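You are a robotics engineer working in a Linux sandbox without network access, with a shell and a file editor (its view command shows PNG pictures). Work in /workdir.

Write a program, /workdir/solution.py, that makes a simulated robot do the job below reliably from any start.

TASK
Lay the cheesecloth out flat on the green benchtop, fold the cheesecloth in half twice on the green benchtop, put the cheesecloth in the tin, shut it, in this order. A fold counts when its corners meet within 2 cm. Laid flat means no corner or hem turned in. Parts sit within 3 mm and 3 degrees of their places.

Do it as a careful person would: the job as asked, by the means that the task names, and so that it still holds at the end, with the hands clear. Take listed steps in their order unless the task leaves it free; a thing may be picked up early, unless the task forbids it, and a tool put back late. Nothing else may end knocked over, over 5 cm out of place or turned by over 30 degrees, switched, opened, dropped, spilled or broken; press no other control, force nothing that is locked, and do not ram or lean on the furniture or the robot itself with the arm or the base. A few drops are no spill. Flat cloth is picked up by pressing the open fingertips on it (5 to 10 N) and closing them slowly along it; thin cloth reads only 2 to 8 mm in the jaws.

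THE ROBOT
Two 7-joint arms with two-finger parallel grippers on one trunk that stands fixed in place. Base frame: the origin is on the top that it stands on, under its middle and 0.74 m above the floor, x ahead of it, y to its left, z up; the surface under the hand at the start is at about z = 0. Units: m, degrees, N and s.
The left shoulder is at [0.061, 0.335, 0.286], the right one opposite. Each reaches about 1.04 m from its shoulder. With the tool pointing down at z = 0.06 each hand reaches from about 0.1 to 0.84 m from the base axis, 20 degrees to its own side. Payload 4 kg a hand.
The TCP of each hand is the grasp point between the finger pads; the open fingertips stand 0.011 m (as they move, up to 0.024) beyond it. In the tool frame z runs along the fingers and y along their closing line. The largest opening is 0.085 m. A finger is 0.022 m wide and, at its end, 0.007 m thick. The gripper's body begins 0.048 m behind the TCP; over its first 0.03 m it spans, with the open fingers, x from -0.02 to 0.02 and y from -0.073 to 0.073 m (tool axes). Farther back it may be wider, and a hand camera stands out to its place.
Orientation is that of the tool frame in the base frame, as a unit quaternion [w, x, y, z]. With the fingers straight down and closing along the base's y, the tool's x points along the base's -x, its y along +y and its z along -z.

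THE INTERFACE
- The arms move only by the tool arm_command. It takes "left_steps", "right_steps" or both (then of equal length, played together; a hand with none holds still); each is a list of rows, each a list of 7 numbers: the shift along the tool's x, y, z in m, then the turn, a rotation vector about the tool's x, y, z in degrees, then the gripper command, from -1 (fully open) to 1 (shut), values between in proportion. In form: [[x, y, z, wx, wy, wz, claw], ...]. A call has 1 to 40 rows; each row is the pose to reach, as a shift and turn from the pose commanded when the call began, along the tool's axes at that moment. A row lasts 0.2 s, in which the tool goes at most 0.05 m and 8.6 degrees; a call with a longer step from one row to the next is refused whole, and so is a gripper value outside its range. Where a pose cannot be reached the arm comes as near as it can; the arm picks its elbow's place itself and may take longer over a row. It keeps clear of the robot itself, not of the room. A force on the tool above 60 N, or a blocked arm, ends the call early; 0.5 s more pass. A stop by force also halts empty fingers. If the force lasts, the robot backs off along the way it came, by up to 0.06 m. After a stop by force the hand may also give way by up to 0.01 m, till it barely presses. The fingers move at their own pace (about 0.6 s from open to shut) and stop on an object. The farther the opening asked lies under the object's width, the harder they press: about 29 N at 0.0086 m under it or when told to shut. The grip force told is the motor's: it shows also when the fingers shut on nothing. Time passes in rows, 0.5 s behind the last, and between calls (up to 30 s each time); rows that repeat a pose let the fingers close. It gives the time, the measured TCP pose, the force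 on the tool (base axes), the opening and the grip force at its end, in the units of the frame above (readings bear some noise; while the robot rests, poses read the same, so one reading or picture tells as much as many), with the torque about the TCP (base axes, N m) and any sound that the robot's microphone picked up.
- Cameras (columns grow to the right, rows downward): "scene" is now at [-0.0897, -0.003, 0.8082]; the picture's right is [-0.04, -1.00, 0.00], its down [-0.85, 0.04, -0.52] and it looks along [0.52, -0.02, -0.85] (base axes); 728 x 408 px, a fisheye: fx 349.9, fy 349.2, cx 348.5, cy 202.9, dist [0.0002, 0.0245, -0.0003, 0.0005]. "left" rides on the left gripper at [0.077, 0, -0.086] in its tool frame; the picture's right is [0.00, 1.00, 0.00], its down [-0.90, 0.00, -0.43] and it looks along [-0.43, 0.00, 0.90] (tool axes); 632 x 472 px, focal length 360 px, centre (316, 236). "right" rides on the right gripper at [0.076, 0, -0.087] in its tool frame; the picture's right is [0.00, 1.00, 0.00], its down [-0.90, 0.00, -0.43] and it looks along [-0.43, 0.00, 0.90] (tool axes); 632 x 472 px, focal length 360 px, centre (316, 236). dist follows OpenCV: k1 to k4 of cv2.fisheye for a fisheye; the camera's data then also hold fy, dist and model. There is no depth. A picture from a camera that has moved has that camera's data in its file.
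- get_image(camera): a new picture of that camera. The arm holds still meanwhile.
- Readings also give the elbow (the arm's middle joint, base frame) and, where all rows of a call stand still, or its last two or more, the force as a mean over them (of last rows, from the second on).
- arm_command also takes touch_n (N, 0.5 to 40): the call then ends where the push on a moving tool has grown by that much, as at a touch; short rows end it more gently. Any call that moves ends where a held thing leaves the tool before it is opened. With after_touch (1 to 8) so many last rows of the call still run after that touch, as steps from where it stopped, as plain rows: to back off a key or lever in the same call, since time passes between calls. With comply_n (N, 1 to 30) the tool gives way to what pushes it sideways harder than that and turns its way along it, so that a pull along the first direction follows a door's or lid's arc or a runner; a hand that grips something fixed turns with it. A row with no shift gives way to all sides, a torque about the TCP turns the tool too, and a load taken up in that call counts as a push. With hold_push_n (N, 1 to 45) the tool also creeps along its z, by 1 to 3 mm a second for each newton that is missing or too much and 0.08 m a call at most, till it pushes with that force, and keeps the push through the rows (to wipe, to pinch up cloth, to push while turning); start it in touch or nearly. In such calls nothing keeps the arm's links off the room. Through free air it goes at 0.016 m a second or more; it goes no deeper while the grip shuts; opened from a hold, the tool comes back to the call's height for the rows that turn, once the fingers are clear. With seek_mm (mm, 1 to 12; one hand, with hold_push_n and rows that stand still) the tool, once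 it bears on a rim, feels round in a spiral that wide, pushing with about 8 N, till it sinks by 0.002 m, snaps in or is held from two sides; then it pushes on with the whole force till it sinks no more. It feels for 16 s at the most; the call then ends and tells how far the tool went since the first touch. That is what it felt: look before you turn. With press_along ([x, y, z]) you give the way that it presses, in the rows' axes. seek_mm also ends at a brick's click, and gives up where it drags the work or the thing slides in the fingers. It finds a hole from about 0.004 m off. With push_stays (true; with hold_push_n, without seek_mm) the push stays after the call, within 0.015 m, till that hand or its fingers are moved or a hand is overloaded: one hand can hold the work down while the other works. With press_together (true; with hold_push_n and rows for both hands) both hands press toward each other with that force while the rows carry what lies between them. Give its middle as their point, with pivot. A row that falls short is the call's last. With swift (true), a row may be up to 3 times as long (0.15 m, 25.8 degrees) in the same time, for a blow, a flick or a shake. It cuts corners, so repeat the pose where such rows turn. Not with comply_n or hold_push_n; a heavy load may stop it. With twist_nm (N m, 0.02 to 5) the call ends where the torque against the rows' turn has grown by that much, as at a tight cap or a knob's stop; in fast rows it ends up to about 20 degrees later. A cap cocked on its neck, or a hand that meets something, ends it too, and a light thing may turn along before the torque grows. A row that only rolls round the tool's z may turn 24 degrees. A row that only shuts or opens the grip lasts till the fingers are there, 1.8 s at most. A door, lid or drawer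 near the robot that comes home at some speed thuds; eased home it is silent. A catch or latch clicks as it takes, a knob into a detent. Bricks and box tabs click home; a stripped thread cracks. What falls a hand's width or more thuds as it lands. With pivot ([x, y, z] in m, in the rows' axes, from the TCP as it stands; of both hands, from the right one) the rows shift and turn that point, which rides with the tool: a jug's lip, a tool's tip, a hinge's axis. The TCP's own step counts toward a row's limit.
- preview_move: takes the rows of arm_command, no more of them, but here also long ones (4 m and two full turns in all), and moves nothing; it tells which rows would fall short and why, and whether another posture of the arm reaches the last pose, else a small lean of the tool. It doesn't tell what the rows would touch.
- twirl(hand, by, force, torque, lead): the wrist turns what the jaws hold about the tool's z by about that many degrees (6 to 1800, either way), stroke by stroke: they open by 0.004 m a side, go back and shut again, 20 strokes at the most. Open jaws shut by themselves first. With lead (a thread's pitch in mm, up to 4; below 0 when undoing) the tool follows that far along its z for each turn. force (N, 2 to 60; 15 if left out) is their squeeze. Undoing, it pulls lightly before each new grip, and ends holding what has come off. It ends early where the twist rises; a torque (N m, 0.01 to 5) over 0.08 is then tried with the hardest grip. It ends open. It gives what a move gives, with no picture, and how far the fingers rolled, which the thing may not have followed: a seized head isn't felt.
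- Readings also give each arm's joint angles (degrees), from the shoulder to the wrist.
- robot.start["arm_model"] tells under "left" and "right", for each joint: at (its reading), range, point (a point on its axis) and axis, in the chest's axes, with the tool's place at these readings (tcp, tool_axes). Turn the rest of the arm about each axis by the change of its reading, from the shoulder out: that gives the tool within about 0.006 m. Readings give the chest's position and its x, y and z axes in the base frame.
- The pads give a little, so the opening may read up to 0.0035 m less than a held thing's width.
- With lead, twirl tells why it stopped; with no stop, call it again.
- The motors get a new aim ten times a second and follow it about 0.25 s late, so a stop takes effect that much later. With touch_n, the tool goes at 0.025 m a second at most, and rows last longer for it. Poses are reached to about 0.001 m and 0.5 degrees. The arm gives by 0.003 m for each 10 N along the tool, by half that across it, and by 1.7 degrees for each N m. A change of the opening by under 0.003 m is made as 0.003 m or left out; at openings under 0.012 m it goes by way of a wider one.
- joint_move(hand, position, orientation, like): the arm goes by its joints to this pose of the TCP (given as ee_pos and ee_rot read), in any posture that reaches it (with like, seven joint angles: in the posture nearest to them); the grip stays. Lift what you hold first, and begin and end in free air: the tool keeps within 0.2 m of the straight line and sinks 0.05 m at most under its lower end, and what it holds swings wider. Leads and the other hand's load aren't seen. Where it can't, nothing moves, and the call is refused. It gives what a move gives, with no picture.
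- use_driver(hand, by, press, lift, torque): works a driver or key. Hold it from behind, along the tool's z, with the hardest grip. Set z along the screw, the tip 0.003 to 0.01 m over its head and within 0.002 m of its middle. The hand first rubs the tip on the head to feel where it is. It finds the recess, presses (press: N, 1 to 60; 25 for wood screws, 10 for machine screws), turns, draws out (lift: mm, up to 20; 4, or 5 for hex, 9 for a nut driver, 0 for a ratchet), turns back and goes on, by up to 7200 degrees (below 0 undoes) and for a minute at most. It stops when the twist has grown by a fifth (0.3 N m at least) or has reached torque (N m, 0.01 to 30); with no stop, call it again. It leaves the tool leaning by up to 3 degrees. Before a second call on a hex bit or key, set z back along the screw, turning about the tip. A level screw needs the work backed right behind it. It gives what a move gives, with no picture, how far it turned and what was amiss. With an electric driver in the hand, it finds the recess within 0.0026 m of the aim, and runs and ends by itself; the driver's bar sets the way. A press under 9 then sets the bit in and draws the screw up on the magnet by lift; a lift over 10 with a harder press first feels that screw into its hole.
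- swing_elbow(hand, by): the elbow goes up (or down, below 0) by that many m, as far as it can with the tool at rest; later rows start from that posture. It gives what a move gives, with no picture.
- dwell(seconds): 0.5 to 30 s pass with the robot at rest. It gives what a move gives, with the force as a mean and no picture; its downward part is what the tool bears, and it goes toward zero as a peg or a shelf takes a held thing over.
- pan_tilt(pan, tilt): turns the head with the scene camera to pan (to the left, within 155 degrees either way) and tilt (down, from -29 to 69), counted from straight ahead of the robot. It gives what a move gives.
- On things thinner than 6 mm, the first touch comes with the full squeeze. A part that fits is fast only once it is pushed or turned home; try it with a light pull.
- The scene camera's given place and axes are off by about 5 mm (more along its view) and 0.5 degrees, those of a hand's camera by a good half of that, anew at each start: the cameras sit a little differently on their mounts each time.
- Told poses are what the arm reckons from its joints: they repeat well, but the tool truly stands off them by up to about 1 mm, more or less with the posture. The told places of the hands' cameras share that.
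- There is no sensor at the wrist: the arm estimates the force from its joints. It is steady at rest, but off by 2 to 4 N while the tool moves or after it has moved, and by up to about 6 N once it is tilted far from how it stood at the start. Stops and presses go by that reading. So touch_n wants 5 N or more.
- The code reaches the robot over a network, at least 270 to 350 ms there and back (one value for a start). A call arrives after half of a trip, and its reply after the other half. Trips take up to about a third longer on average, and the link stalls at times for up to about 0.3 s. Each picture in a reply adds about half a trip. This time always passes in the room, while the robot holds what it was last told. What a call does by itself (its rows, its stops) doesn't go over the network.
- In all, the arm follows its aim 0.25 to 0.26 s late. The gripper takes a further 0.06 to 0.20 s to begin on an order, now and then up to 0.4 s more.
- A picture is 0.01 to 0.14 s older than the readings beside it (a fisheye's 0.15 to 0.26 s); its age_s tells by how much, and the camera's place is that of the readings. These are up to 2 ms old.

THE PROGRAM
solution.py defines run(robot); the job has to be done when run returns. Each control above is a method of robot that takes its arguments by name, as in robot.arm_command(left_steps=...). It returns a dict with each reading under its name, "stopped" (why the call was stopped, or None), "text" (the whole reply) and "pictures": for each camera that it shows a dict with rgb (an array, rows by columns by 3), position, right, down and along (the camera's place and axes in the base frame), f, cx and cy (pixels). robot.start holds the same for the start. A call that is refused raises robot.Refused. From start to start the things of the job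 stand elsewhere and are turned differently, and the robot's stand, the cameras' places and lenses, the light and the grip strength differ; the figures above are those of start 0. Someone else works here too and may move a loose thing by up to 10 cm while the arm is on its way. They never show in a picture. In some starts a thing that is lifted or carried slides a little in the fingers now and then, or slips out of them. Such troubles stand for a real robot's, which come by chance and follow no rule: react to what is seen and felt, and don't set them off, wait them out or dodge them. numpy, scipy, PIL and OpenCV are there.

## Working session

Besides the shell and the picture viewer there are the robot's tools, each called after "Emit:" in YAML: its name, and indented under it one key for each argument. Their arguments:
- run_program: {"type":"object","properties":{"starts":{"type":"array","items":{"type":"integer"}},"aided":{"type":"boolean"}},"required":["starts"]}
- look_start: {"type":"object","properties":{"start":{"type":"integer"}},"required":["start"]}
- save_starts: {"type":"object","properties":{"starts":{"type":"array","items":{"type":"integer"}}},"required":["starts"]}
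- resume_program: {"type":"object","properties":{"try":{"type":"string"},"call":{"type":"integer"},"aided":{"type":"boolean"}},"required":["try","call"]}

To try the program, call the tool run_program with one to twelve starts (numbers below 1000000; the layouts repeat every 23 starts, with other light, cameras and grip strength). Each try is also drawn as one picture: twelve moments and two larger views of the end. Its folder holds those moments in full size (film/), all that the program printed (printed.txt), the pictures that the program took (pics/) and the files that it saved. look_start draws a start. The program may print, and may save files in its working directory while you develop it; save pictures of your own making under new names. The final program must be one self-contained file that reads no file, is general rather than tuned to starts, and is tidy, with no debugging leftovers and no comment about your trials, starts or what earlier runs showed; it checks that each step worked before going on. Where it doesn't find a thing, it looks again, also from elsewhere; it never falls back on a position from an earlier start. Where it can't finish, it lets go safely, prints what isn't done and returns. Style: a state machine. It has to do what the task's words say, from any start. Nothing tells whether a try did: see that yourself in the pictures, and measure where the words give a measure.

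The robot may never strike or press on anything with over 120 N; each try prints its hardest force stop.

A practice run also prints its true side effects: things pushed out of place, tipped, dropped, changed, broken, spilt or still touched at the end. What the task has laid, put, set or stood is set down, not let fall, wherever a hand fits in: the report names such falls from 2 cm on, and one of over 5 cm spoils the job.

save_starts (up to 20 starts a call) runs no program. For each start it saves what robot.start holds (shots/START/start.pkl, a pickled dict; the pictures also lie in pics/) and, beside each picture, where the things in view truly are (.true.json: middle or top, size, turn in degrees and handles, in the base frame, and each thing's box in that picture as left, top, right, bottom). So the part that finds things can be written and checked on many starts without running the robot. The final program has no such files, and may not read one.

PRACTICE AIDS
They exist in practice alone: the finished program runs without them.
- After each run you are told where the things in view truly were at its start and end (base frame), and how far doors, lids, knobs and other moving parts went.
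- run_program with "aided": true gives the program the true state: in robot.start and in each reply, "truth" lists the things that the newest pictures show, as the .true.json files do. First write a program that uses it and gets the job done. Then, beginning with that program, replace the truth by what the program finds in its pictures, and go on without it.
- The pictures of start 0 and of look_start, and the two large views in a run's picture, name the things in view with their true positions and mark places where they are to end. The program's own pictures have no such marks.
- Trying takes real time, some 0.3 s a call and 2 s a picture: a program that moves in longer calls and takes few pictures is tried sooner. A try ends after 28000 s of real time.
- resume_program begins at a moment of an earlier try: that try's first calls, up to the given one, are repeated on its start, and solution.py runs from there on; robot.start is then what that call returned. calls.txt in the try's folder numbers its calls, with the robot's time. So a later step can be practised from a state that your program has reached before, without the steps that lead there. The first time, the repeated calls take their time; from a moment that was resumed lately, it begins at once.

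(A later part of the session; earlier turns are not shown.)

```bash
cd /workdir; cat src/3_plan.py
```

```text
# ---------------------------------------------------------------- planning

BITE, SIDE_MARGIN = 0.031, 0.015
HEM_DROP, DIAGONAL_DROP = CLOTH - BITE, 0.26
NARROWEST_HOLD, WIDEST_HOLD = 0.22, 0.43
LID_ROOM = 0.035
# The feet of the trunk and of the arms, and the space behind them
POSTS = [square(np.zeros(2), 0.0, 0.1), *(square(SHOULDER[hand][:2], 0.0, 0.1) for hand in HANDS),
         square(np.array([-0.38, 0.0]), 0.0, 0.76)]


@dataclass
class Grip:
    """How the fingers gather cloth.

    At a hem the inner finger lands on the cloth by the bite, and the outer one beside it by the margin.
    The tilt lowers the outer finger, which ploughs all layers against the inner one, and the hand
    rocks further that way as the fingers near each other. Without a margin both land on the cloth.
    """
    bite: float
    margin: float
    tilt: float
    rock: float
    push: float


TOP_LAYER = Grip(0.037, 0.0, 0.0, 0.0, 5)
HEM = Grip(BITE, 0.006, 3.0, 0.0, 14)
DOUBLE_HEM = Grip(0.035, 0.009, 2.4, 5.6, 22)
CORNERS = Grip(0.064, 0.006, 3.0, 0.0, 12)
STROKE = Grip(0.062, 0.006, -1.5, 0.0, 8)


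@dataclass
class Pinch:
    """An open hand on the cloth, and the anchor, where its fingers meet when they are shut."""
    pose: Pose
    anchor: np.ndarray
    inward: float
    cost: float
    grip: Grip

    def closing(self, start, share):
        """The pose at that share of the closing, from the pose in which the hand has come to bear."""
        gap, rock = self.pose.gap * (1 - share), self.grip.rock * min(1.0, share / 0.7) ** 1.5
        rise = 0.8 * (retreat(self.pose.gap) - retreat(gap)) if self.grip.rock else 0.0
        return start.shifted((self.anchor - self.pose.xy) * share, gap=gap, z=start.z + rise,
                             lean=start.lean - rock * direction(self.inward))

    def untilted(self):
        return np.add(self.pose.lean, self.grip.tilt * direction(self.inward))


def pinches_at(hand, anchor, inward, grip, ease=True):
    """The ways in which a hand can pinch at the anchor, closing along the inward heading."""
    way, gap = direction(inward), grip.bite + grip.margin
    centre = anchor - way * gap / 2 if grip.margin else anchor
    poses = [Pose(centre, 0.0, yaw, gap, -grip.tilt * way) for yaw in yaw_choices(hand, centre, inward + 90, 180)]
    options = [eased(hand, pose) if ease else (0.0, pose) for pose in poses]
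    return [Pinch(pose, anchor, inward, cost, grip) for cost, pose in options]


def strokes_at(hand, edge, outward, reach):
    """The ways to iron up to an edge: a pinch in reverse, whose inner finger pins the cloth."""
    return pinches_at(hand, edge - reach * direction(outward), outward + 180, replace(STROKE, bite=reach))


def fingers_fit(pinch, eyes):
    """Whether the fingers come down on the benchtop and clear of the tin and the lid."""
    along, across = direction(pinch.inward), leftward(direction(pinch.inward))

    def footprint(half_length, half_width):
        return np.array([pinch.pose.xy + a * half_length * along + b * half_width * across
                         for a, b in ((1, 1), (-1, 1), (-1, -1), (1, -1))])

    half = pinch.pose.gap / 2
    return (depth_inside(eyes.bench, footprint(half + 0.002, 0.003)).min() > 0
            and clearance(footprint(half + 0.028, 0.02 + length(pinch.pose.lean) * 0.0008), eyes.tin.outline()) > 0
            and clearance(footprint(half + 0.015, 0.016), eyes.lid.outline()) > 0)


def leaned_apart(pinches):
    """The pinches with the wrists leaned away from each other as far as they need, and the cost of it all."""
    options = []
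    for angle in (0, 8, 16, 24):
        poses = {}
        for hand, pinch in pinches.items():
            way = direction(pinch.pose.yaw)
            away = pinch.anchor - np.mean([other.anchor for other in pinches.values()], axis=0)
            poses[hand] = pinch.pose.but(lean=np.add(pinch.pose.lean, way * angle * np.sign(way @ away)))
        tight = crowding(*(arm_balls(*entry) for entry in poses.items()))
        costs = [tight] + [strain(hand, pose) + length(pose.lean) * 0.015 for hand, pose in poses.items()]
        options.append((costs, {hand: replace(pinches[hand], pose=pose) for hand, pose in poses.items()}))
        if tight == 0:
            break
    return min(options, key=lambda option: total(option[0]))


def touchdown(drop, run):
    return ((run, drop + 0.05), (run - 0.005, drop + 0.016), (max(run - 0.125, drop - 0.04), drop - 0.034),
            (0.5 * drop, 0.44 * drop), (0.19 * drop, 0.125 * drop), (0.06 * drop, 0.012), (0.0, 0.006))


@dataclass
class Workplace:
    """Where the flat cloth is to lie, the way it is laid, and the run-up that the arms allow."""
    centre: np.ndarray
    yaw: float
    run_up: float

    def point(self, ahead, left):
        return self.centre + ahead * direction(self.yaw) + left * direction(self.yaw + 90)

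    def outline(self):
        return square(self.centre, self.yaw, CLOTH)

    def stages(self, drop=HEM_DROP):
        """Laying cloth that hangs by that drop: how far the hands are from their goal, and how high.

        The free hem touches down on a shallow slope, so that it trails and is not tucked under.
        """
        return touchdown(drop, min(self.run_up, drop + 0.15))

    def holding(self, hand, span, yaw, stage):
        """The cost and the pose of a hand at a stage of the laying, that span from the other hand."""
        back, z = stage
        return eased(hand, Pose(self.point(CLOTH / 2 - BITE - back, SIDE[hand] * span / 2), z, yaw, 0.0), z < 0.1)

    def reach_costs(self):
        """What it costs the arms to hang the cloth up here and to pinch its near and its far corners."""
        costs = []
        for back, z in (self.stages()[0], (CLOTH - 2 * BITE, 0.0), (0.0, 0.0)):
            spots = {hand: self.point(CLOTH / 2 - BITE - back, SIDE[hand] * (CLOTH / 2 - SIDE_MARGIN)) for hand in HANDS}
            options = {hand: easiest(hand, Pose(spots[hand], z, self.yaw + 90, 0.0), 180, z < 0.1) for hand in HANDS}
            costs += [cost for cost, _ in options.values()] + [crowding(*(arm_balls(hand, options[hand][1]) for hand in HANDS))]
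        return costs


def workplaces(eyes):
    """Places for the flat cloth, by the room round them and the ease of reach. The lid may have to make way."""
    roomy = []
    for x, y, yaw in itertools.product(np.arange(0.28, 0.56, 0.015), np.arange(-0.18, 0.19, 0.02), range(-45, 46, 15)):
        place = Workplace(np.array([x, y]), float(yaw), 0.0)
        outline = place.outline()
        edge = ramp(depth_inside(eyes.bench, outline).min(), 0.045, 0.012)
        near_tin = ramp(clearance(outline, eyes.tin.outline()), 0.08, 0.025) if edge < 1 else 1
        if near_tin < 1:
            near_lid = ramp(clearance(outline, eyes.lid.outline()), 0.06, LID_ROOM)
            near_posts = max(ramp(length(place.point(-0.16, SIDE[hand] * 0.16) - SHOULDER[hand][:2]), 0.27, 0.1)
                             for hand in HANDS)
            room = edge ** 2 + near_tin ** 2 + 0.3 * min(near_lid, 1) + 0.02 * near_lid + abs(yaw) / 70 + 8 * y ** 2
            roomy.append((room + near_posts ** 2, room, place))
    rated = []
    for _, room, place in sorted(roomy, key=lambda entry: entry[0])[:60]:
        for run_up in (0.43, 0.40, 0.37, 0.34):
            option = replace(place, run_up=run_up)
            costs = np.array(option.reach_costs())
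            rated.append((room + (costs ** 2).sum() + 10 * ramp(costs.max(), 0.9, 1.9) + 5 * (0.43 - run_up), option))
            if costs[:3].max() < 0.3:
                break
    return [place for _, place in sorted(rated, key=lambda entry: entry[0])]


def tip_pinches(hand, tip, sense, top_only):
    """The ways to pinch a tip. A square one is pinched across the hem that follows (sense 1) or precedes it."""
    turn = sense * max(0.0, 45 - max(0.0, abs(tip.opening - 90) - 10))
    depth = 0.05 if top_only else 0.035 + 0.015 * ramp(tip.opening, 70, 40)
    anchor = tip.xy + depth * direction(tip.inward + 0.42 * turn)
    return pinches_at(hand, anchor, tip.inward + turn, TOP_LAYER if top_only else HEM)


def hem_doubt(cloth, tips, start, end):
    """How unlikely it is that two tips, the end anticlockwise from the start, are the ends of one hem."""
    arc = (end.arc - start.arc) % cloth.girth
    passed = [tip.merit for tip in tips if 0 < (tip.arc - start.arc) % cloth.girth < arc]
    usual = min(CLOTH, cloth.girth / 4)
    return (2 - start.merit - end.merit + 0.6 * max(passed + [0.0]) + ramp(arc, usual + 0.04, usual + 0.22)
            + ramp(arc / usual, 0.8, 0.25) + ramp(length(end.xy - start.xy), CLOTH + 0.015, CLOTH + 0.07))


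def best_hem_grip(cloth, place, eyes, bias, top_only):
    """The two-handed grip on the tips that most likely end one hem: the pinches and the yaws to lay it with.

    bias(start, end) adds to the doubt about two tips, and top_only(tip) tells how to pinch one.
    Laying the cloth turned over leaves the pinched pleats on top, where they can be ironed.
    """
    tips = cloth.tips()[:8]
    light = [top_only(tip) for tip in tips]
    unturned = 0.15 + ramp(cloth.area / CLOTH ** 2, 0.6, 0.95)

    def reachable(hand, k, sense):
        return [pinch for pinch in tip_pinches(hand, tips[k], sense, light[k]) if fingers_fit(pinch, eyes)]

    best = math.inf, None
    for doubt, first, second in sorted((hem_doubt(cloth, tips, tips[a], tips[b]) + bias(tips[a], tips[b]), a, b)
                                       for a, b in itertools.permutations(range(len(tips)), 2)):
        if doubt > best[0]:
            break
        for turned_over in (True, False):
            left, right = ((first, 1), (second, -1)) if turned_over else ((second, -1), (first, 1))
            for pair in itertools.product(reachable("left", *left), reachable("right", *right)):
                cost, grip = hem_grip(dict(zip(HANDS, pair)), place, turned_over)
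                best = min(best, (doubt + cost + (0 if turned_over else unturned), grip), key=lambda option: option[0])
    return best[1]


def hem_grip(pinches, place, turned_over):
    """The cost of lifting and laying the cloth with these pinches, and the grip."""
    apart = pinches["left"].anchor - pinches["right"].anchor
    swing = abs(wrap(heading(apart) - place.yaw - 90))
    if swing > 115 or max(pinch.cost for pinch in pinches.values()) > 1:
        return math.inf, None
    costs, pinches = leaned_apart(pinches)
    inward, span = place.yaw + (0 if turned_over else 180), max(length(apart), NARROWEST_HOLD)
    yaws, hang = {}, {}
    for hand, pinch in pinches.items():
        wanted = pinch.pose.yaw + wrap(inward - pinch.inward)
        middle = easiest_yaw(hand, place.point(0.0, SIDE[hand] * span / 2))
        yaws[hand] = float(np.clip(wanted, middle - 135, middle + 135))
        (high, hang[hand]), (low, _) = (place.holding(hand, span, yaws[hand], place.stages()[k]) for k in (0, -1))
        costs += [high, low, abs(wanted - yaws[hand]) / 60]
    costs.append(max(crowding(*(arm_balls(hand, between(pinches[hand].pose, hang[hand], share)) for hand in HANDS))
                     for share in (0.25, 0.5, 0.75, 1)))
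    return 0.4 * total(costs) + (swing / 180) ** 2, (pinches, yaws)


@dataclass
class Style:
    """How a hem is folded over.

    The hands take it at these shares of its length and carry it on an arc of that height. They come to rest
    short of the opposite hem and aside toward the loose edge, slide on while they open, and sweep on from there.
    """
    shares: tuple
    grip: Grip
    height: float
    rest: float
    short: float
    aside: float
    slide: float
    sweep: float


FIRST = Style((0.06, 0.94), replace(HEM, bite=0.026), 0.165, 0.010, 0.016, 0.0, 0.0175, 0.0)
SECOND = Style((0.47,), DOUBLE_HEM, 0.1, 0.011, 0.036, 0.004, 0.0, 0.038)


@dataclass
class Fold:
    """A way to fold: the pinches, the poses at the top of the arc and at its end, and where the cloth will then lie."""
    cost: float
    pinches: dict
    tops: dict
    goals: dict
    across: np.ndarray
    outline: np.ndarray


def plan_fold(corners, side, eyes, style, loose=(0.0, 0.0)):
    """The cheapest way to carry that side of the cloth over to the opposite one. Shares count from the loose end."""
    lifted, targets = corners[[side, (side + 1) % 4]], corners[[(side + 3) % 4, (side + 2) % 4]]
    across = unit(targets.mean(axis=0) - lifted.mean(axis=0))
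    best = Fold(math.inf, {}, {}, {}, across, np.vstack([(lifted + targets) / 2, targets[::-1]]))
    shares = np.array(style.shares) if (lifted[0] - lifted[1]) @ loose >= 0 else 1 - np.array(style.shares)
    anchors, goals = (ends[0] + np.outer(shares, ends[1] - ends[0]) + by
                      for ends, by in ((lifted, style.grip.bite * across), (targets, style.aside * np.array(loose) - style.short * across)))
    for hands in itertools.permutations(HANDS, len(shares)):
        for choice in itertools.product(*(pinches_at(hand, anchor, heading(across), style.grip, ease=False)
                                          for hand, anchor in zip(hands, anchors))):
            pinches, cost, stations = dict(zip(hands, choice)), 0.0, []
            arrivals = {hand: Pose(goal, style.rest, pinches[hand].pose.yaw, 0.0) for hand, goal in zip(hands, goals)}
            tops = {hand: pose.but(xy=(pose.xy + pinches[hand].anchor) / 2, z=style.height) for hand, pose in arrivals.items()}
            for poses, stiffness in (({hand: pinches[hand].pose for hand in hands}, 0.035), (arrivals, 0.015), (tops, 0.015)):
                if cost < best.cost:
                    more, poses = eased_together(poses, stiffness)
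                    cost += more
                    stations.append(poses)
            if cost < best.cost:
                pinches = {hand: replace(pinch, pose=stations[0][hand]) for hand, pinch in pinches.items()}
                if all(fingers_fit(pinch, eyes) for pinch in pinches.values()):
                    best = replace(best, cost=cost, pinches=pinches, goals=stations[1], tops=stations[2])
    return best


def second_fold(corners, first, eyes):
    """The best way to fold the strip that a fold in that direction has left, and its cost with that of stowing."""
    folds = [plan_fold(corners, side, eyes, SECOND, first) for side, (a, b) in enumerate(sides(corners)) if length(b - a) < 0.75 * CLOTH]
    return min(((fold.cost + min(plan_stowing(fold.outline, first + fold.across, eyes)[0], 9), fold) for fold in folds),
               key=lambda option: option[0])


def first_fold(corners, laid, eyes):
    """The best way to fold the flat cloth, and its cost with that of the steps after it.

    The hem that it was laid by, in that direction, is curled up and makes the neatest fold.
    """
    folds = [plan_fold(corners, side, eyes, FIRST) for side in range(4)]
    return min(((fold.cost + 1 + fold.across @ laid + (second_fold(fold.outline, fold.across, eyes)[0] if fold.cost < math.inf else 0), fold)
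                for fold in folds), key=lambda option: option[0])


def plan_stowing(corners, loose, eyes):
    """The cheapest way to hang the packet up by its loose corners and draw it down along a diagonal of the tin.

    Returns the cost, the hand, the pinch, the poses on the way down, and the direction of the diagonal.
    """
    corner = max(corners, key=lambda point: point @ loose)
    inward, half = heading(corners.mean(axis=0) - corner), CLOTH / 2 / math.sqrt(2)
    drop, end = 2 * half - CORNERS.bite, half - CORNERS.bite
    stages = ((0.01 - half, drop + 0.1), (0.01 - half, drop + 0.033), (0.05 - half, drop - 0.037), (0.0, 0.44 * drop),
              (end - 0.012, 0.03), (end, 0.014))
    options = [(math.inf, None, None, None, None)]
    for hand, k in itertools.product(HANDS, range(4)):
        way = direction(eyes.tin.yaw + 45 + 90 * k)
        turn = wrap(heading(-way) - inward)
        for pinch in pinches_at(hand, corner + CORNERS.bite * direction(inward), inward, CORNERS):
            if pinch.cost < 1 and fingers_fit(pinch, eyes) and length(eyes.tin.centre - SHOULDER[hand][:2]) < 0.75:
                path = [eased(hand, Pose(eyes.tin.centre + ahead * way, z, pinch.pose.yaw + turn, 0.0), z < 0.1)
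                        for ahead, z in stages]
                cost = total([pinch.cost, max(cost for cost, _ in path)]) + abs(turn) / 1000
                options.append((cost, hand, pinch, [pose for _, pose in path], way))
    return min(options, key=lambda option: option[0])


def knob_pose(lid, yaw, lean):
    """The open hand round the knob of a lid, leaning toward its yaw."""
    knob = lid.centre - 0.02 * np.array(lid.slope)
    return Pose(knob - direction(yaw) * 0.019 * math.sin(math.radians(lean)),
                lid.z + 0.005 + abs(lean) * 0.0002 + 0.03 * length(lid.slope), yaw, 0.075, direction(yaw) * lean)


def lid_grip(hand, lid, goal):
    """The cheapest grip that takes the lid to the goal: its cost, its first pose and its last."""
    options = []
    turn = wrap(goal.yaw - lid.yaw, 90)
    for lean in (0, 10, -10, 20, -20):
        for yaw in yaw_choices(hand, lid.centre, lid.yaw, 22.5):
            start, end = knob_pose(lid, yaw, lean), knob_pose(goal, yaw + turn, lean)
            cost = max(strain(hand, start), strain(hand, end)) + abs(lean) * 0.025 + 2 * abs(direction(yaw) @ lid.slope)
            options.append((cost + abs(yaw - easiest_yaw(hand, lid.centre)) / 2000, start, end))
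        if min(option[0] for option in options) < 0.25:
            break
    return min(options, key=lambda option: option[0])


def lid_way(hand, lid, start, end):
    """The poses between two grips on the lid, each with the lid's outline: an arc that gives way to the posts."""
    way = []
    for share in np.linspace(0, 1, 11):
        pose = between(start, end, share, SHOULDER[hand][:2])
        outline = square(pose.xy, lid.yaw + pose.yaw - start.yaw, LID)
        by = next(by for by in np.arange(0, 0.5, 0.01)
                  if share in (0, 1) or all(clearance(outline + (by, 0), post) > 0.01 for post in POSTS))
        way.append((pose.shifted((by, 0)), outline + (by, 0)))
    return way


def lid_move(eyes, keep_clear, to_hand=None):
    """A hand and a near, free spot for the lid, which to_hand must reach if it is given. None if there is none."""
    def reach(hand, lid):
        return easiest(hand, knob_pose(lid, 0.0, 0), 60)[0]

    along, across = eyes.bench[1] - eyes.bench[0], eyes.bench[3] - eyes.bench[0]
    spots = []
    for a, b in itertools.product(*(np.arange(LID / 2 - 0.015, length(way) - LID / 2 + 0.02, 0.015)
                                    for way in (along, across))):
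        spot = Box(eyes.bench[0] + a * unit(along) + b * unit(across), heading(along), LID, LID_PLATE)
        cramp = max(ramp(depth_inside(eyes.bench, spot.outline()).min(), 0.02, -0.025),
                    *(ramp(clearance(spot.outline(), other), 0.05, 0.01)
                      for other in (eyes.tin.outline(), *POSTS, *keep_clear)))
        remote = ramp(length(spot.centre - SHOULDER[to_hand][:2]), 0.56, 0.8) if to_hand else 0.0
        spots += [(cramp ** 2 + remote + length(spot.centre - eyes.lid.centre), spot)] if cramp < 1 else []
    taking, options = {hand: reach(hand, eyes.lid) for hand in HANDS}, []
    for (cost, spot), hand in itertools.product(sorted(spots, key=lambda entry: entry[0]), HANDS):
        if taking[hand] < 1 and all(cost < option[0] for option in options):
            effort = total([taking[hand], reach(hand, spot), reach(to_hand or hand, spot)])
            options += [(cost + 2 * effort, hand, spot)] if effort < math.inf else []
    return min(options, key=lambda option: option[0])[1:] if options else None
```

```bash
cd /workdir; cat src/4_job.py
```

```text
# ---------------------------------------------------------------- the job

FLAT, HALF = (0.338, 0.368), (0.16, 0.192)
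EMPTY = 0.0006
STEPS = ("lay the cloth flat", "fold it once", "fold it again", "put it in the tin", "shut the tin")


class Job:
    """The state machine: each state is a method that returns the next one, or None at the end."""

    VISITS = {"survey": 14, "make_room": 10, "inspect": 120, "spread": 50, "unfold": 8, "iron": 30, "fold_once": 12,
              "fold_again": 14, "brush": 10, "stow": 8, "check_tin": 16, "take_out": 6, "bring_lid": 16, "shut": 10,
              "check_lid": 10, "finish": 2}

    def __init__(self, robot):
        self.robot = robot
        self.arms = Arms(robot)
        self.eyes = Eyes(robot, self.arms)
        self.dice = np.random.default_rng(0)
        self.visits = Counter()
        self.done = 0
        self.folds = []
        self.place = self.cloth = self.corners = self.expected = self.open_corner = None
        self.flaws, self.ironings = [], 0
        self.last_held, self.held_a_hem = None, False
        self.best_area, self.stalls = 0.0, 0

    def run(self):
        state = self.survey
        while state:
            name = state.__name__
            self.visits[name] += 1
            try:
                if self.visits[name] > self.VISITS[name]:
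                    raise Stuck(f"'{name}' was tried too often")
                state = state()
            except (Setback, self.robot.Refused) as trouble:
                print(f"{name}: {trouble}")
                self.let_go()
                state = self.after(trouble)
            except Stuck as trouble:
                self.let_go()
                print(f"Stopped, as {trouble}. Not done: {', '.join(STEPS[self.done:])}.")
                return

    def after(self, trouble):
        """The state that looks at things anew after a setback."""
        if isinstance(trouble, Lost) or (self.place is None and self.done < 4):
            return self.survey
        return self.bring_lid if self.done >= 4 else self.inspect

    # ------------------------------------------------------------ states

    def survey(self):
        eyes = self.eyes
        eyes.survey()
        if self.done >= 4:
            return self.bring_lid
        self.place, self.cloth = None, eyes.search_cloth()
        if eyes.hand is None:
            eyes.calibrate()
        eyes.tin, _ = eyes.measure(eyes.tin, False, eyes.hand)
        return self.make_room

    def make_room(self):
        """Choose where to spread the cloth, and move the lid aside if it lies there."""
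        eyes = self.eyes
        heap = [bounding_rectangle(self.cloth.outline)] if self.cloth else []
        for place in workplaces(eyes)[::2]:
            free = clearance(place.outline(), eyes.lid.outline()) > LID_ROOM
            move = None if free else lid_move(eyes, [square(place.centre, place.yaw, CLOTH + 2 * LID_ROOM), *heap])
            if free or move:
                if move:
                    self.move_lid(*move, heap)
                self.place = place
                self.expected = (self.cloth.centre, place.yaw) if self.cloth else None
                return self.inspect
        raise Stuck("there is no room to lay the cloth flat")

    def inspect(self):
        """Look at the cloth and choose the step that its shape calls for."""
        cloth = self.cloth = self.look_at_cloth()
        if cloth is None:
            return self.check_tin
        shapes = ((FLAT, FLAT, self.fold_once), (FLAT, HALF, self.fold_again), (HALF, HALF, self.stow))
        for count, (long_side, short_side, state) in enumerate(shapes[:len(self.folds) + 1]):
            self.corners = cloth.shaped(long_side, short_side)
            if self.corners is None or depth_inside(self.eyes.bench, self.corners).min() < 0:
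                continue
            self.folds = self.folds[:count]
            self.flaws = cloth.flaws(self.corners)
            if count == 2 and len(cloth.creases(0.006)) > 700:
                if self.ironings < 2:
                    return self.brush
            elif not self.flaws:
                self.done, self.best_area = count + 1, 0.0
                return state
            elif self.ironings < 2:
                return self.iron
        packet = len(self.folds) == 2 and cloth.area < 0.4 * CLOTH ** 2
        self.open_corner = sum(self.folds) if packet else None
        self.folds, self.done = [], 0
        return self.unfold if packet else self.spread

    def unfold(self):
        """A packet that has turned out badly is opened by the top one of its loose corners."""
        tip = max(self.cloth.tips(), key=lambda tip: tip.xy @ self.open_corner)
        options = [(pinch.cost, hand, pinch) for hand in HANDS for pinch in tip_pinches(hand, tip, 0, True)
                   if pinch.cost < 1 and fingers_fit(pinch, self.eyes)]
        if not options:
            return self.spread
        self.expected, self.last_held = (self.place.centre, self.place.yaw), None
        self.pull_out(*min(options, key=lambda option: option[0])[1:])
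        return self.inspect

    def spread(self):
        """Hang the cloth up by two tips and lay it down; tips that were hidden come out that way.

        Chance has the more say in the choice of tips the longer the cloth has not come out any wider.
        """
        self.stalls = 0 if self.cloth.area > self.best_area + 0.008 else self.stalls + 1
        self.best_area, self.ironings = max(self.best_area, self.cloth.area), 0
        layered = 0.36 < self.cloth.area / CLOTH ** 2 < 0.62

        def was_held(tip):
            return self.last_held is not None and np.linalg.norm(self.last_held - tip.xy, axis=1).min() < 0.07

        def bias(start, end):
            known = (-1.0 if self.held_a_hem else 1.5) if was_held(start) and was_held(end) else 0.0
            return known + 0.1 * min(self.stalls, 4) * self.dice.standard_normal()

        def top_only(tip):
            if was_held(tip):
                return layered and self.held_a_hem
            return layered and self.stalls > 0 and 65 < tip.opening < 130 and self.dice.random() < 0.7

        grip = best_hem_grip(self.cloth, self.place, self.eyes, bias, top_only)
        self.expected, self.last_held, self.held_a_hem = (self.place.centre, self.place.yaw), None, False
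        if grip is None or self.stalls % 6 == 5:
            self.pull_out(*self.single_pinch())
        else:
            self.pinch(grip[0])
            self.lay(grip[1])
        return self.inspect

    def iron(self):
        """Stroke turned corners and hems outward."""
        self.ironings += 1
        for edge, outward in self.flaws:
            options = [(stroke.cost + length(edge - SHOULDER[hand][:2]), hand, stroke) for hand in HANDS
                       for stroke in strokes_at(hand, edge, outward, 0.072) if stroke.cost < 1 and fingers_fit(stroke, self.eyes)]
            if options:
                _, hand, stroke = min(options, key=lambda option: option[0])
                self.approach({hand: stroke.pose.but(xy=stroke.anchor, gap=0.0)})
                self.stroke({hand: stroke})
        return self.inspect

    def fold_once(self):
        return self.fold(first_fold(self.corners, direction(self.place.yaw), self.eyes)[1], FIRST)

    def fold_again(self):
        return self.fold(second_fold(self.corners, self.folds[0], self.eyes)[1], SECOND)

    def brush(self):
        """Sweep a hem that has flopped back over the packet forward again."""
        self.ironings += 1
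        ahead, loose = self.folds[-1], self.folds[0]
        hem = np.mean(sorted(self.corners, key=lambda point: point @ ahead)[2:], axis=0)
        start = hem - 0.125 * ahead + 0.02 * (self.ironings - 1) * loose
        hand, pose = self.easiest_hand(Pose(start, 0.0095, heading(ahead) + 90, 0.0))
        end = pose.shifted(0.135 * ahead)
        self.approach({hand: pose})
        self.arms.move(Leg({hand: pose}, 0.015), Leg({hand: end}, 0.012), {hand: end.but(z=0.05)})
        return self.inspect

    def stow(self):
        """Hang the packet up by its loose corners and draw it down into the tin."""
        cost, hand, pinch, path, way = plan_stowing(self.corners, sum(self.folds), self.eyes)
        if cost == math.inf:
            return self.start_over()
        self.pinch({hand: pinch})
        held, inward = self.arms.pose[hand].but(lean=(0.0, 0.0)), direction(pinch.inward)
        self.carry(Leg({hand: held.shifted(0.04 * inward, z=path[0].z / 2)}, 0.02),
                   Leg({hand: eased(hand, held.shifted(0.1 * inward, z=path[0].z), False)[1]}, 0.02),
                   Leg({hand: path[0]}, 0.025, arc=True), Leg({hand: path[0]}, rows=3))
        self.carry(*(Leg({hand: pose}, 0.015) for pose in path[1:]))
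        self.unpinch(hand, way)
        return self.check_tin

    def unpinch(self, hand, way):
        self.release([hand], 0.015 * way, height=0.07)

    def check_tin(self):
        """See whether the folded cloth lies inside the tin."""
        eyes = self.eyes
        eyes.tin, view = eyes.measure(eyes.tin, False, eyes.hand)
        self.cloth = find_cloth_in_tin(view, eyes.tin)
        if self.cloth is None:
            self.expected = None
            return self.inspect
        if len(self.folds) == 2 and self.cloth.shaped(HALF, HALF) is not None:
            self.done = 4
            return self.bring_lid
        return self.take_out

    def take_out(self):
        """The cloth lies in the tin, but not folded: back onto the benchtop with it."""
        self.folds, self.done, self.best_area = [], 0, 0.0
        hand, tin = self.eyes.hand, self.eyes.tin
        spots = square(tin.centre, tin.yaw, 0.12)
        anchor = min([*spots, *(spots + np.roll(spots, 1, axis=0)) / 2, tin.centre], key=lambda spot: length(spot - self.cloth.centre))
        self.expected = self.place.centre, self.place.yaw
        self.pull_out(hand, min(pinches_at(hand, anchor, tin.yaw, TOP_LAYER), key=lambda pinch: pinch.cost))
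        return self.inspect

    def bring_lid(self):
        """Get the lid onto the benchtop within reach of the hand at the tin."""
        eyes = self.eyes
        on_tin = clearance(eyes.lid.outline(), eyes.tin.outline()) < 0.005
        effort = max(lid_grip(eyes.hand, eyes.lid, self.seat())[0], viewpoint(eyes.hand, eyes.lid.centre, LID_PLATE + 0.42, eyes.lid.yaw, 90.0)[0])
        if not on_tin and effort < 0.5 + 0.05 * self.visits["bring_lid"]:
            return self.shut
        move = lid_move(eyes, [], eyes.hand)
        if move is None:
            raise Stuck("the lid is out of reach")
        self.move_lid(*move, [])
        return self.check_tin if on_tin else self.bring_lid

    def shut(self):
        """Measure the tin and the lid with the same camera, and lower the one into the other."""
        eyes, hand = self.eyes, self.eyes.hand
        eyes.tin, _ = eyes.measure(eyes.tin, False, hand)
        eyes.lid, _ = eyes.measure(eyes.lid, True, hand)
        if lid_grip(hand, eyes.lid, self.seat())[0] > 1.5:
            return self.bring_lid
        self.carry_lid(hand, self.seat(), TIN_RIM + 0.01)
        return self.check_lid

    def check_lid(self):
        """See whether the lid sits level, low and square in the tin."""
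        eyes, seat = self.eyes, self.seat()
        lid = eyes.lid = eyes.measure(eyes.lid, True, eyes.hand)[0]
        if (length(lid.centre - seat.centre) > 0.008 or abs(wrap(lid.yaw - seat.yaw, 90)) > 3
                or lid.z > seat.z + 0.0035 or lid.tilt() > 1.2):
            raise Setback("the lid does not sit in the tin")
        self.done = 5
        return self.finish

    def finish(self):
        with suppress(Setback):
            self.arms.travel({hand: rest_pose(hand) for hand in HANDS})
        print("Done: the cloth is folded twice and lies in the shut tin.")

    # ------------------------------------------------------------ handling the cloth

    def look_at_cloth(self):
        """The cloth as a hand camera sees it from above, or None where it is not on the benchtop."""
        eyes, cloth = self.eyes, None
        for attempt in range(4):
            if self.expected is None:
                cloth = eyes.search_cloth()
                if cloth is None:
                    return None
                self.expected = cloth.centre, self.place.yaw
            centre, yaw = self.expected
            height = (0.6, 0.5, 0.42)[len(self.folds)] if attempt == 0 else 0.62
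            view = eyes.look_down(centre, height, yaw, 180.0)
            if eyes.boxes_moved(view):
                raise Lost("the tin or the lid has moved")
            cloth = eyes.cloth_in(view, centre, 0.36, 0.001)
            if cloth and (cloth.whole or attempt >= 2):
                return cloth
            if cloth:
                a, b, c, _ = bounding_rectangle(cloth.outline)
                self.expected = (a + c) / 2, heading(min(b - a, c - b, key=length))
            else:
                self.expected = None
        return cloth

    def approach(self, poses):
        """Bring these hands over their poses, and the other one out of the way."""
        idle = {hand: rest_pose(hand) for hand in HANDS if hand not in poses}
        self.arms.travel({**idle, **{hand: pose.but(z=0.065) for hand, pose in poses.items()}})

    def pinch(self, pinches):
        """Press the open fingers on the cloth, close them along it, and make sure that they hold it."""
        arms = self.arms
        grip = min((pinch.grip for pinch in pinches.values()), key=lambda grip: grip.push)
        self.approach({hand: pinch.pose for hand, pinch in pinches.items()})
        arms.move({hand: pinch.pose.but(z=0.001 if grip.rock else 0.006) for hand, pinch in pinches.items()}, touch=14)
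        if max(arms.pose[hand].z for hand in pinches) > 0.035:
            raise Setback("the fingers met something above the cloth")
        arms.send([arms.all(pinches)] * (5 if grip.rock else 4), hold_push_n=grip.push)
        arms.send([{hand: pinch.closing(arms.pose[hand], share) for hand, pinch in pinches.items()}
                   for share in (*np.linspace(0, 1, 9 if grip.rock else 5)[1:], 1.0)], hold_push_n=grip.push)
        arms.move(Leg({hand: arms.pose[hand].but(z=arms.pose[hand].z + 0.02, lean=pinch.untilted() if grip.rock else arms.pose[hand].lean)
                       for hand, pinch in pinches.items()}, 0.01 if grip.rock else 0.04), within=1.0)
        if min(map(arms.opening, pinches)) < EMPTY:
            raise Setback("the fingers closed on nothing")

    def carry(self, *legs):
        """Move with a load, which must stay in the fingers."""
        hands = {hand for leg in legs for hand in leg.poses}
        if not self.arms.move(*legs, watch=True) or min(map(self.arms.opening, hands)) < EMPTY:
            raise Setback("the load slipped out of the fingers")

    def release(self, hands, sweep, slide=0.0, height=0.04):
        """Open the fingers, sliding meanwhile, and sweep on to tip the pleat that they held outward."""
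        opened = {hand: pose.shifted(slide) for hand, pose in self.arms.all(hands, gap=max(0.03, 2 * length(slide))).items()}
        swept = {hand: pose.shifted(sweep) for hand, pose in opened.items()}
        self.arms.move(Leg(opened, rows=3), Leg(swept, 0.008), {hand: pose.but(z=height) for hand, pose in swept.items()})

    def smooth_hem(self, holds, outward):
        """Iron the pleats out of the hem that the hands have just let go of at these poses."""
        strokes = {}
        for hand, pose in holds.items():
            options = strokes_at(hand, pose.xy + (BITE + 0.004) * outward, heading(outward), STROKE.bite)
            stroke = min(options, key=lambda option: abs(option.pose.yaw - pose.yaw))
            if abs(stroke.pose.yaw - pose.yaw) < 45 and stroke.cost < 1 and fingers_fit(stroke, self.eyes):
                strokes[hand] = stroke
        if strokes:
            self.stroke(strokes)

    def stroke(self, strokes):
        """Press the shut fingers on the cloth and open them so that only the outer one moves."""
        shut = {hand: stroke.pose.but(xy=stroke.anchor, gap=0.0) for hand, stroke in strokes.items()}
        self.arms.move(Leg({hand: pose.but(z=0.04) for hand, pose in shut.items()}, rows=3),
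                       Leg({hand: pose.but(z=0.007 + 0.002 * len(self.folds) ** 2) for hand, pose in shut.items()}, 0.015))
        self.open_along(strokes)
        self.arms.lift(strokes, 0.04)

    def open_along(self, strokes):
        arms = self.arms
        arms.send([arms.all(strokes)] * 4, hold_push_n=STROKE.push)
        arms.send([{hand: arms.pose[hand].shifted((stroke.pose.xy - stroke.anchor) * share, gap=stroke.pose.gap * share,
                                                  z=arms.pose[hand].z - retreat(stroke.pose.gap * share))
                    for hand, stroke in strokes.items()} for share in (*np.linspace(0.125, 1, 8), 1.0)], hold_push_n=STROKE.push)

    def lay(self, yaws):
        """Hang the cloth up, draw it taut between the hands, and lay it down away from the robot."""
        arms, place = self.arms, self.place

        def poses(span, stage):
            return {hand: place.holding(hand, span, yaws[hand], stage)[1] for hand in HANDS}

        def held_span():
            return length(arms.pose["left"].xy - arms.pose["right"].xy)

        top = place.stages()[0]
        room = min(clearance(place.outline(), box.outline()) for box in (self.eyes.tin, self.eyes.lid))
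        widest = next((span for span in np.arange(min(WIDEST_HOLD, CLOTH + 2 * room - 0.06), CLOTH, -0.02)
                       if all(place.holding(hand, span, yaws[hand], top)[0] < 0.8 for hand in HANDS)), CLOTH)
        self.carry(Leg(arms.all(z=0.1), 0.025))
        if held_span() < NARROWEST_HOLD:
            apart = unit(arms.pose["left"].xy - arms.pose["right"].xy) * (NARROWEST_HOLD - held_span()) / 2
            if not arms.move(Leg({hand: arms.pose[hand].shifted(SIDE[hand] * apart) for hand in HANDS}, 0.004), touch=8):
                self.open_and_rise(["right"], 0.04, 0.03)
                arms.travel({"right": rest_pose("right")})
                return self.trail("left")
        self.carry(Leg(poses(np.clip(held_span() - 0.008, NARROWEST_HOLD, widest), top), 0.03))
        span = widest if arms.move(Leg(poses(widest, top), 0.004), touch=6) else held_span() - 0.006
        a_hem = span < CLOTH - 0.005
        self.carry(*(Leg(poses(span, stage), 0.025 if stage[0] else 0.01)
                     for stage in place.stages(HEM_DROP if a_hem else DIAGONAL_DROP)))
        holds = arms.all()
        self.last_held = np.array([pose.xy for pose in holds.values()])
        self.release(HANDS, 0.02 * direction(place.yaw))
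        if a_hem:
            self.smooth_hem(holds, direction(place.yaw))

    def single_pinch(self):
        """A hand and a good tip for it alone, or else the middle of the cloth."""
        options = [(pinch.cost - tip.merit + 0.2 * self.dice.standard_normal(), hand, pinch) for tip in self.cloth.tips()
                   for hand in HANDS for pinch in tip_pinches(hand, tip, 0, self.stalls % 2 == 1)]
        options += [(pinch.cost + 2, hand, pinch) for hand in HANDS for inward in (0, 90)
                    for pinch in pinches_at(hand, self.cloth.centre, inward, TOP_LAYER)]
        options = [option for option in options if option[2].cost < 1.2 and fingers_fit(option[2], self.eyes)]
        if not options:
            raise Stuck("the cloth is out of reach")
        return min(options, key=lambda option: option[0])[1:]

    def pull_out(self, hand, pinch):
        """Hang the cloth up by one point and trail it slantwise over the workplace."""
        self.pinch({hand: pinch})
        self.trail(hand)

    def trail(self, hand):
        middle = easiest_yaw(hand, self.place.centre)
        yaw = float(np.clip(self.arms.pose[hand].yaw, middle - 90, middle + 90))
        path = [eased(hand, Pose(self.place.point(ahead, SIDE[hand] * left), z, yaw, 0.0), z < 0.1)[1]
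                for ahead, left, z in ((-0.13, -0.15, 0.40), (0.0, 0.0, 0.2), (0.1, 0.13, 0.04), (0.12, 0.15, 0.008))]
        self.carry(Leg({hand: eased(hand, self.arms.pose[hand].but(z=0.3, lean=(0.0, 0.0)), False)[1]}, 0.03),
                   Leg({hand: path[0]}, 0.03, arc=True), *(Leg({hand: pose}, 0.025) for pose in path[1:]))
        self.release([hand], 0.02 * direction(self.place.yaw))

    def fold(self, fold, style):
        """Pinch a hem and carry it over, so high that the cloth hangs and drags nothing along."""
        if fold.cost == math.inf:
            return self.start_over()
        self.pinch(fold.pinches)
        self.folds.append(fold.across)
        self.expected, self.ironings = (fold.outline.mean(axis=0), heading(fold.across)), 0
        self.last_held, self.held_a_hem = fold.outline[2:], len(self.folds) == 1
        starts = self.arms.all(fold.pinches)
        self.carry(*(Leg({hand: between(starts[hand], top, share).but(z=z) for hand, top in fold.tops.items()}, 0.02)
                     for share, z in ((0.35, 0.48 * style.height), (1.0, style.height))),
                   *(Leg({hand: between(fold.tops[hand], goal, share).but(z=z + 0.0002 * length(goal.lean))
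                          for hand, goal in fold.goals.items()}, step)
                     for share, z, step in ((0.6, 0.48 * style.height, 0.02), (0.94, style.rest + 0.012, 0.02), (1.0, style.rest, 0.007))))
        self.release(list(fold.pinches), style.sweep * fold.across, style.slide * fold.across)
        return self.inspect

    def easiest_hand(self, pose):
        """The hand that takes this pose most easily, either way round, and its own form of the pose."""
        options = {hand: easiest(hand, pose, 180) for hand in HANDS}
        hand = min(HANDS, key=lambda each: options[each][0] + length(pose.xy - SHOULDER[each][:2]))
        return hand, options[hand][1]

    def start_over(self):
        self.folds, self.done = [], 0
        return self.spread

    # ------------------------------------------------------------ handling the lid

    def seat(self):
        """The lid as it lies in the shut tin."""
        return replace(self.eyes.tin, size=LID, z=TIN_RIM + LID_PLATE - LID_PLUG, slope=(0.0, 0.0))

    def move_lid(self, hand, spot, obstacles):
        """Put the lid on a free spot, carrying it no higher than the things on the way demand."""
        eyes = self.eyes
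        eyes.lid, _ = eyes.measure(eyes.lid, True, hand)
        _, start, end = lid_grip(hand, eyes.lid, spot)
        free = all(clearance(outline, other) > 0.005 for _, outline in lid_way(hand, eyes.lid, start, end)
                   for other in (eyes.tin.outline(), *obstacles))
        self.carry_lid(hand, spot, 0.015 if free else 0.075)

    def carry_lid(self, hand, goal, height):
        """Take the lid by its knob, carry it with its underside at that height, and set it down at the goal."""
        arms, eyes = self.arms, self.eyes
        _, start, end = lid_grip(hand, eyes.lid, goal)
        arms.travel({hand: start.but(z=start.z + 0.042)})
        if not arms.move({hand: start}, touch=14):
            raise Setback("the fingers met something at the knob")
        arms.move(Leg({hand: start.but(gap=KNOB + 0.01)}), Leg({hand: start.but(gap=0.0)}, rows=2))
        if abs(arms.opening(hand) - KNOB) > 0.004:
            raise Setback("the knob is not between the fingers")
        start, end = start.but(gap=0.0), end.but(gap=0.0)
        above = max(end.z - goal.z + LID_PLATE + height, start.z + 0.012)
        try:
            self.carry(Leg({hand: start.but(z=above)}, 0.015),
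                       *(Leg({hand: pose.but(z=above)}, 0.025) for pose, _ in lid_way(hand, eyes.lid, start, end)[1:]),
                       Leg({hand: end.but(z=min(above, end.z + 0.014))}, 0.015, rows=3))
        except Setback:
            eyes.lid = replace(eyes.lid, centre=arms.pose[hand].xy, yaw=eyes.lid.yaw + arms.pose[hand].yaw - start.yaw)
            raise
        eyes.lid = goal
        arms.move(Leg({hand: end.but(z=end.z - 0.001)}, 0.003), touch=20)
        self.open_and_rise([hand], 0.075, 0.1)

    # ------------------------------------------------------------ letting go

    def open_and_rise(self, hands, gap, by):
        self.arms.move(Leg(self.arms.all(hands, gap=gap), rows=2), within=1.0)
        self.arms.lift(hands, by)

    def let_go(self):
        """Lower whatever the hands hold until it rests, open them and lift them clear."""
        arms = self.arms
        try:
            for hand in HANDS:
                if arms.gap[hand] == 0 and arms.opening(hand) > EMPTY and arms.pose[hand].z > 0.015:
                    arms.move({hand: arms.pose[hand].but(z=min(arms.pose[hand].z, 0.12))}, within=1.0)
                    arms.move({hand: arms.pose[hand].but(z=0.012)}, touch=14, within=1.0)
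            for hand in HANDS:
                if arms.pose[hand].z < 0.13 or arms.gap[hand] == 0:
                    self.open_and_rise([hand], max(arms.gap[hand], arms.opening(hand) + 0.03), max(0.0, 0.13 - arms.pose[hand].z))
        except (Setback, self.robot.Refused) as trouble:
            print(f"letting go: {trouble}")


def run(robot):
    Job(robot).run()
```

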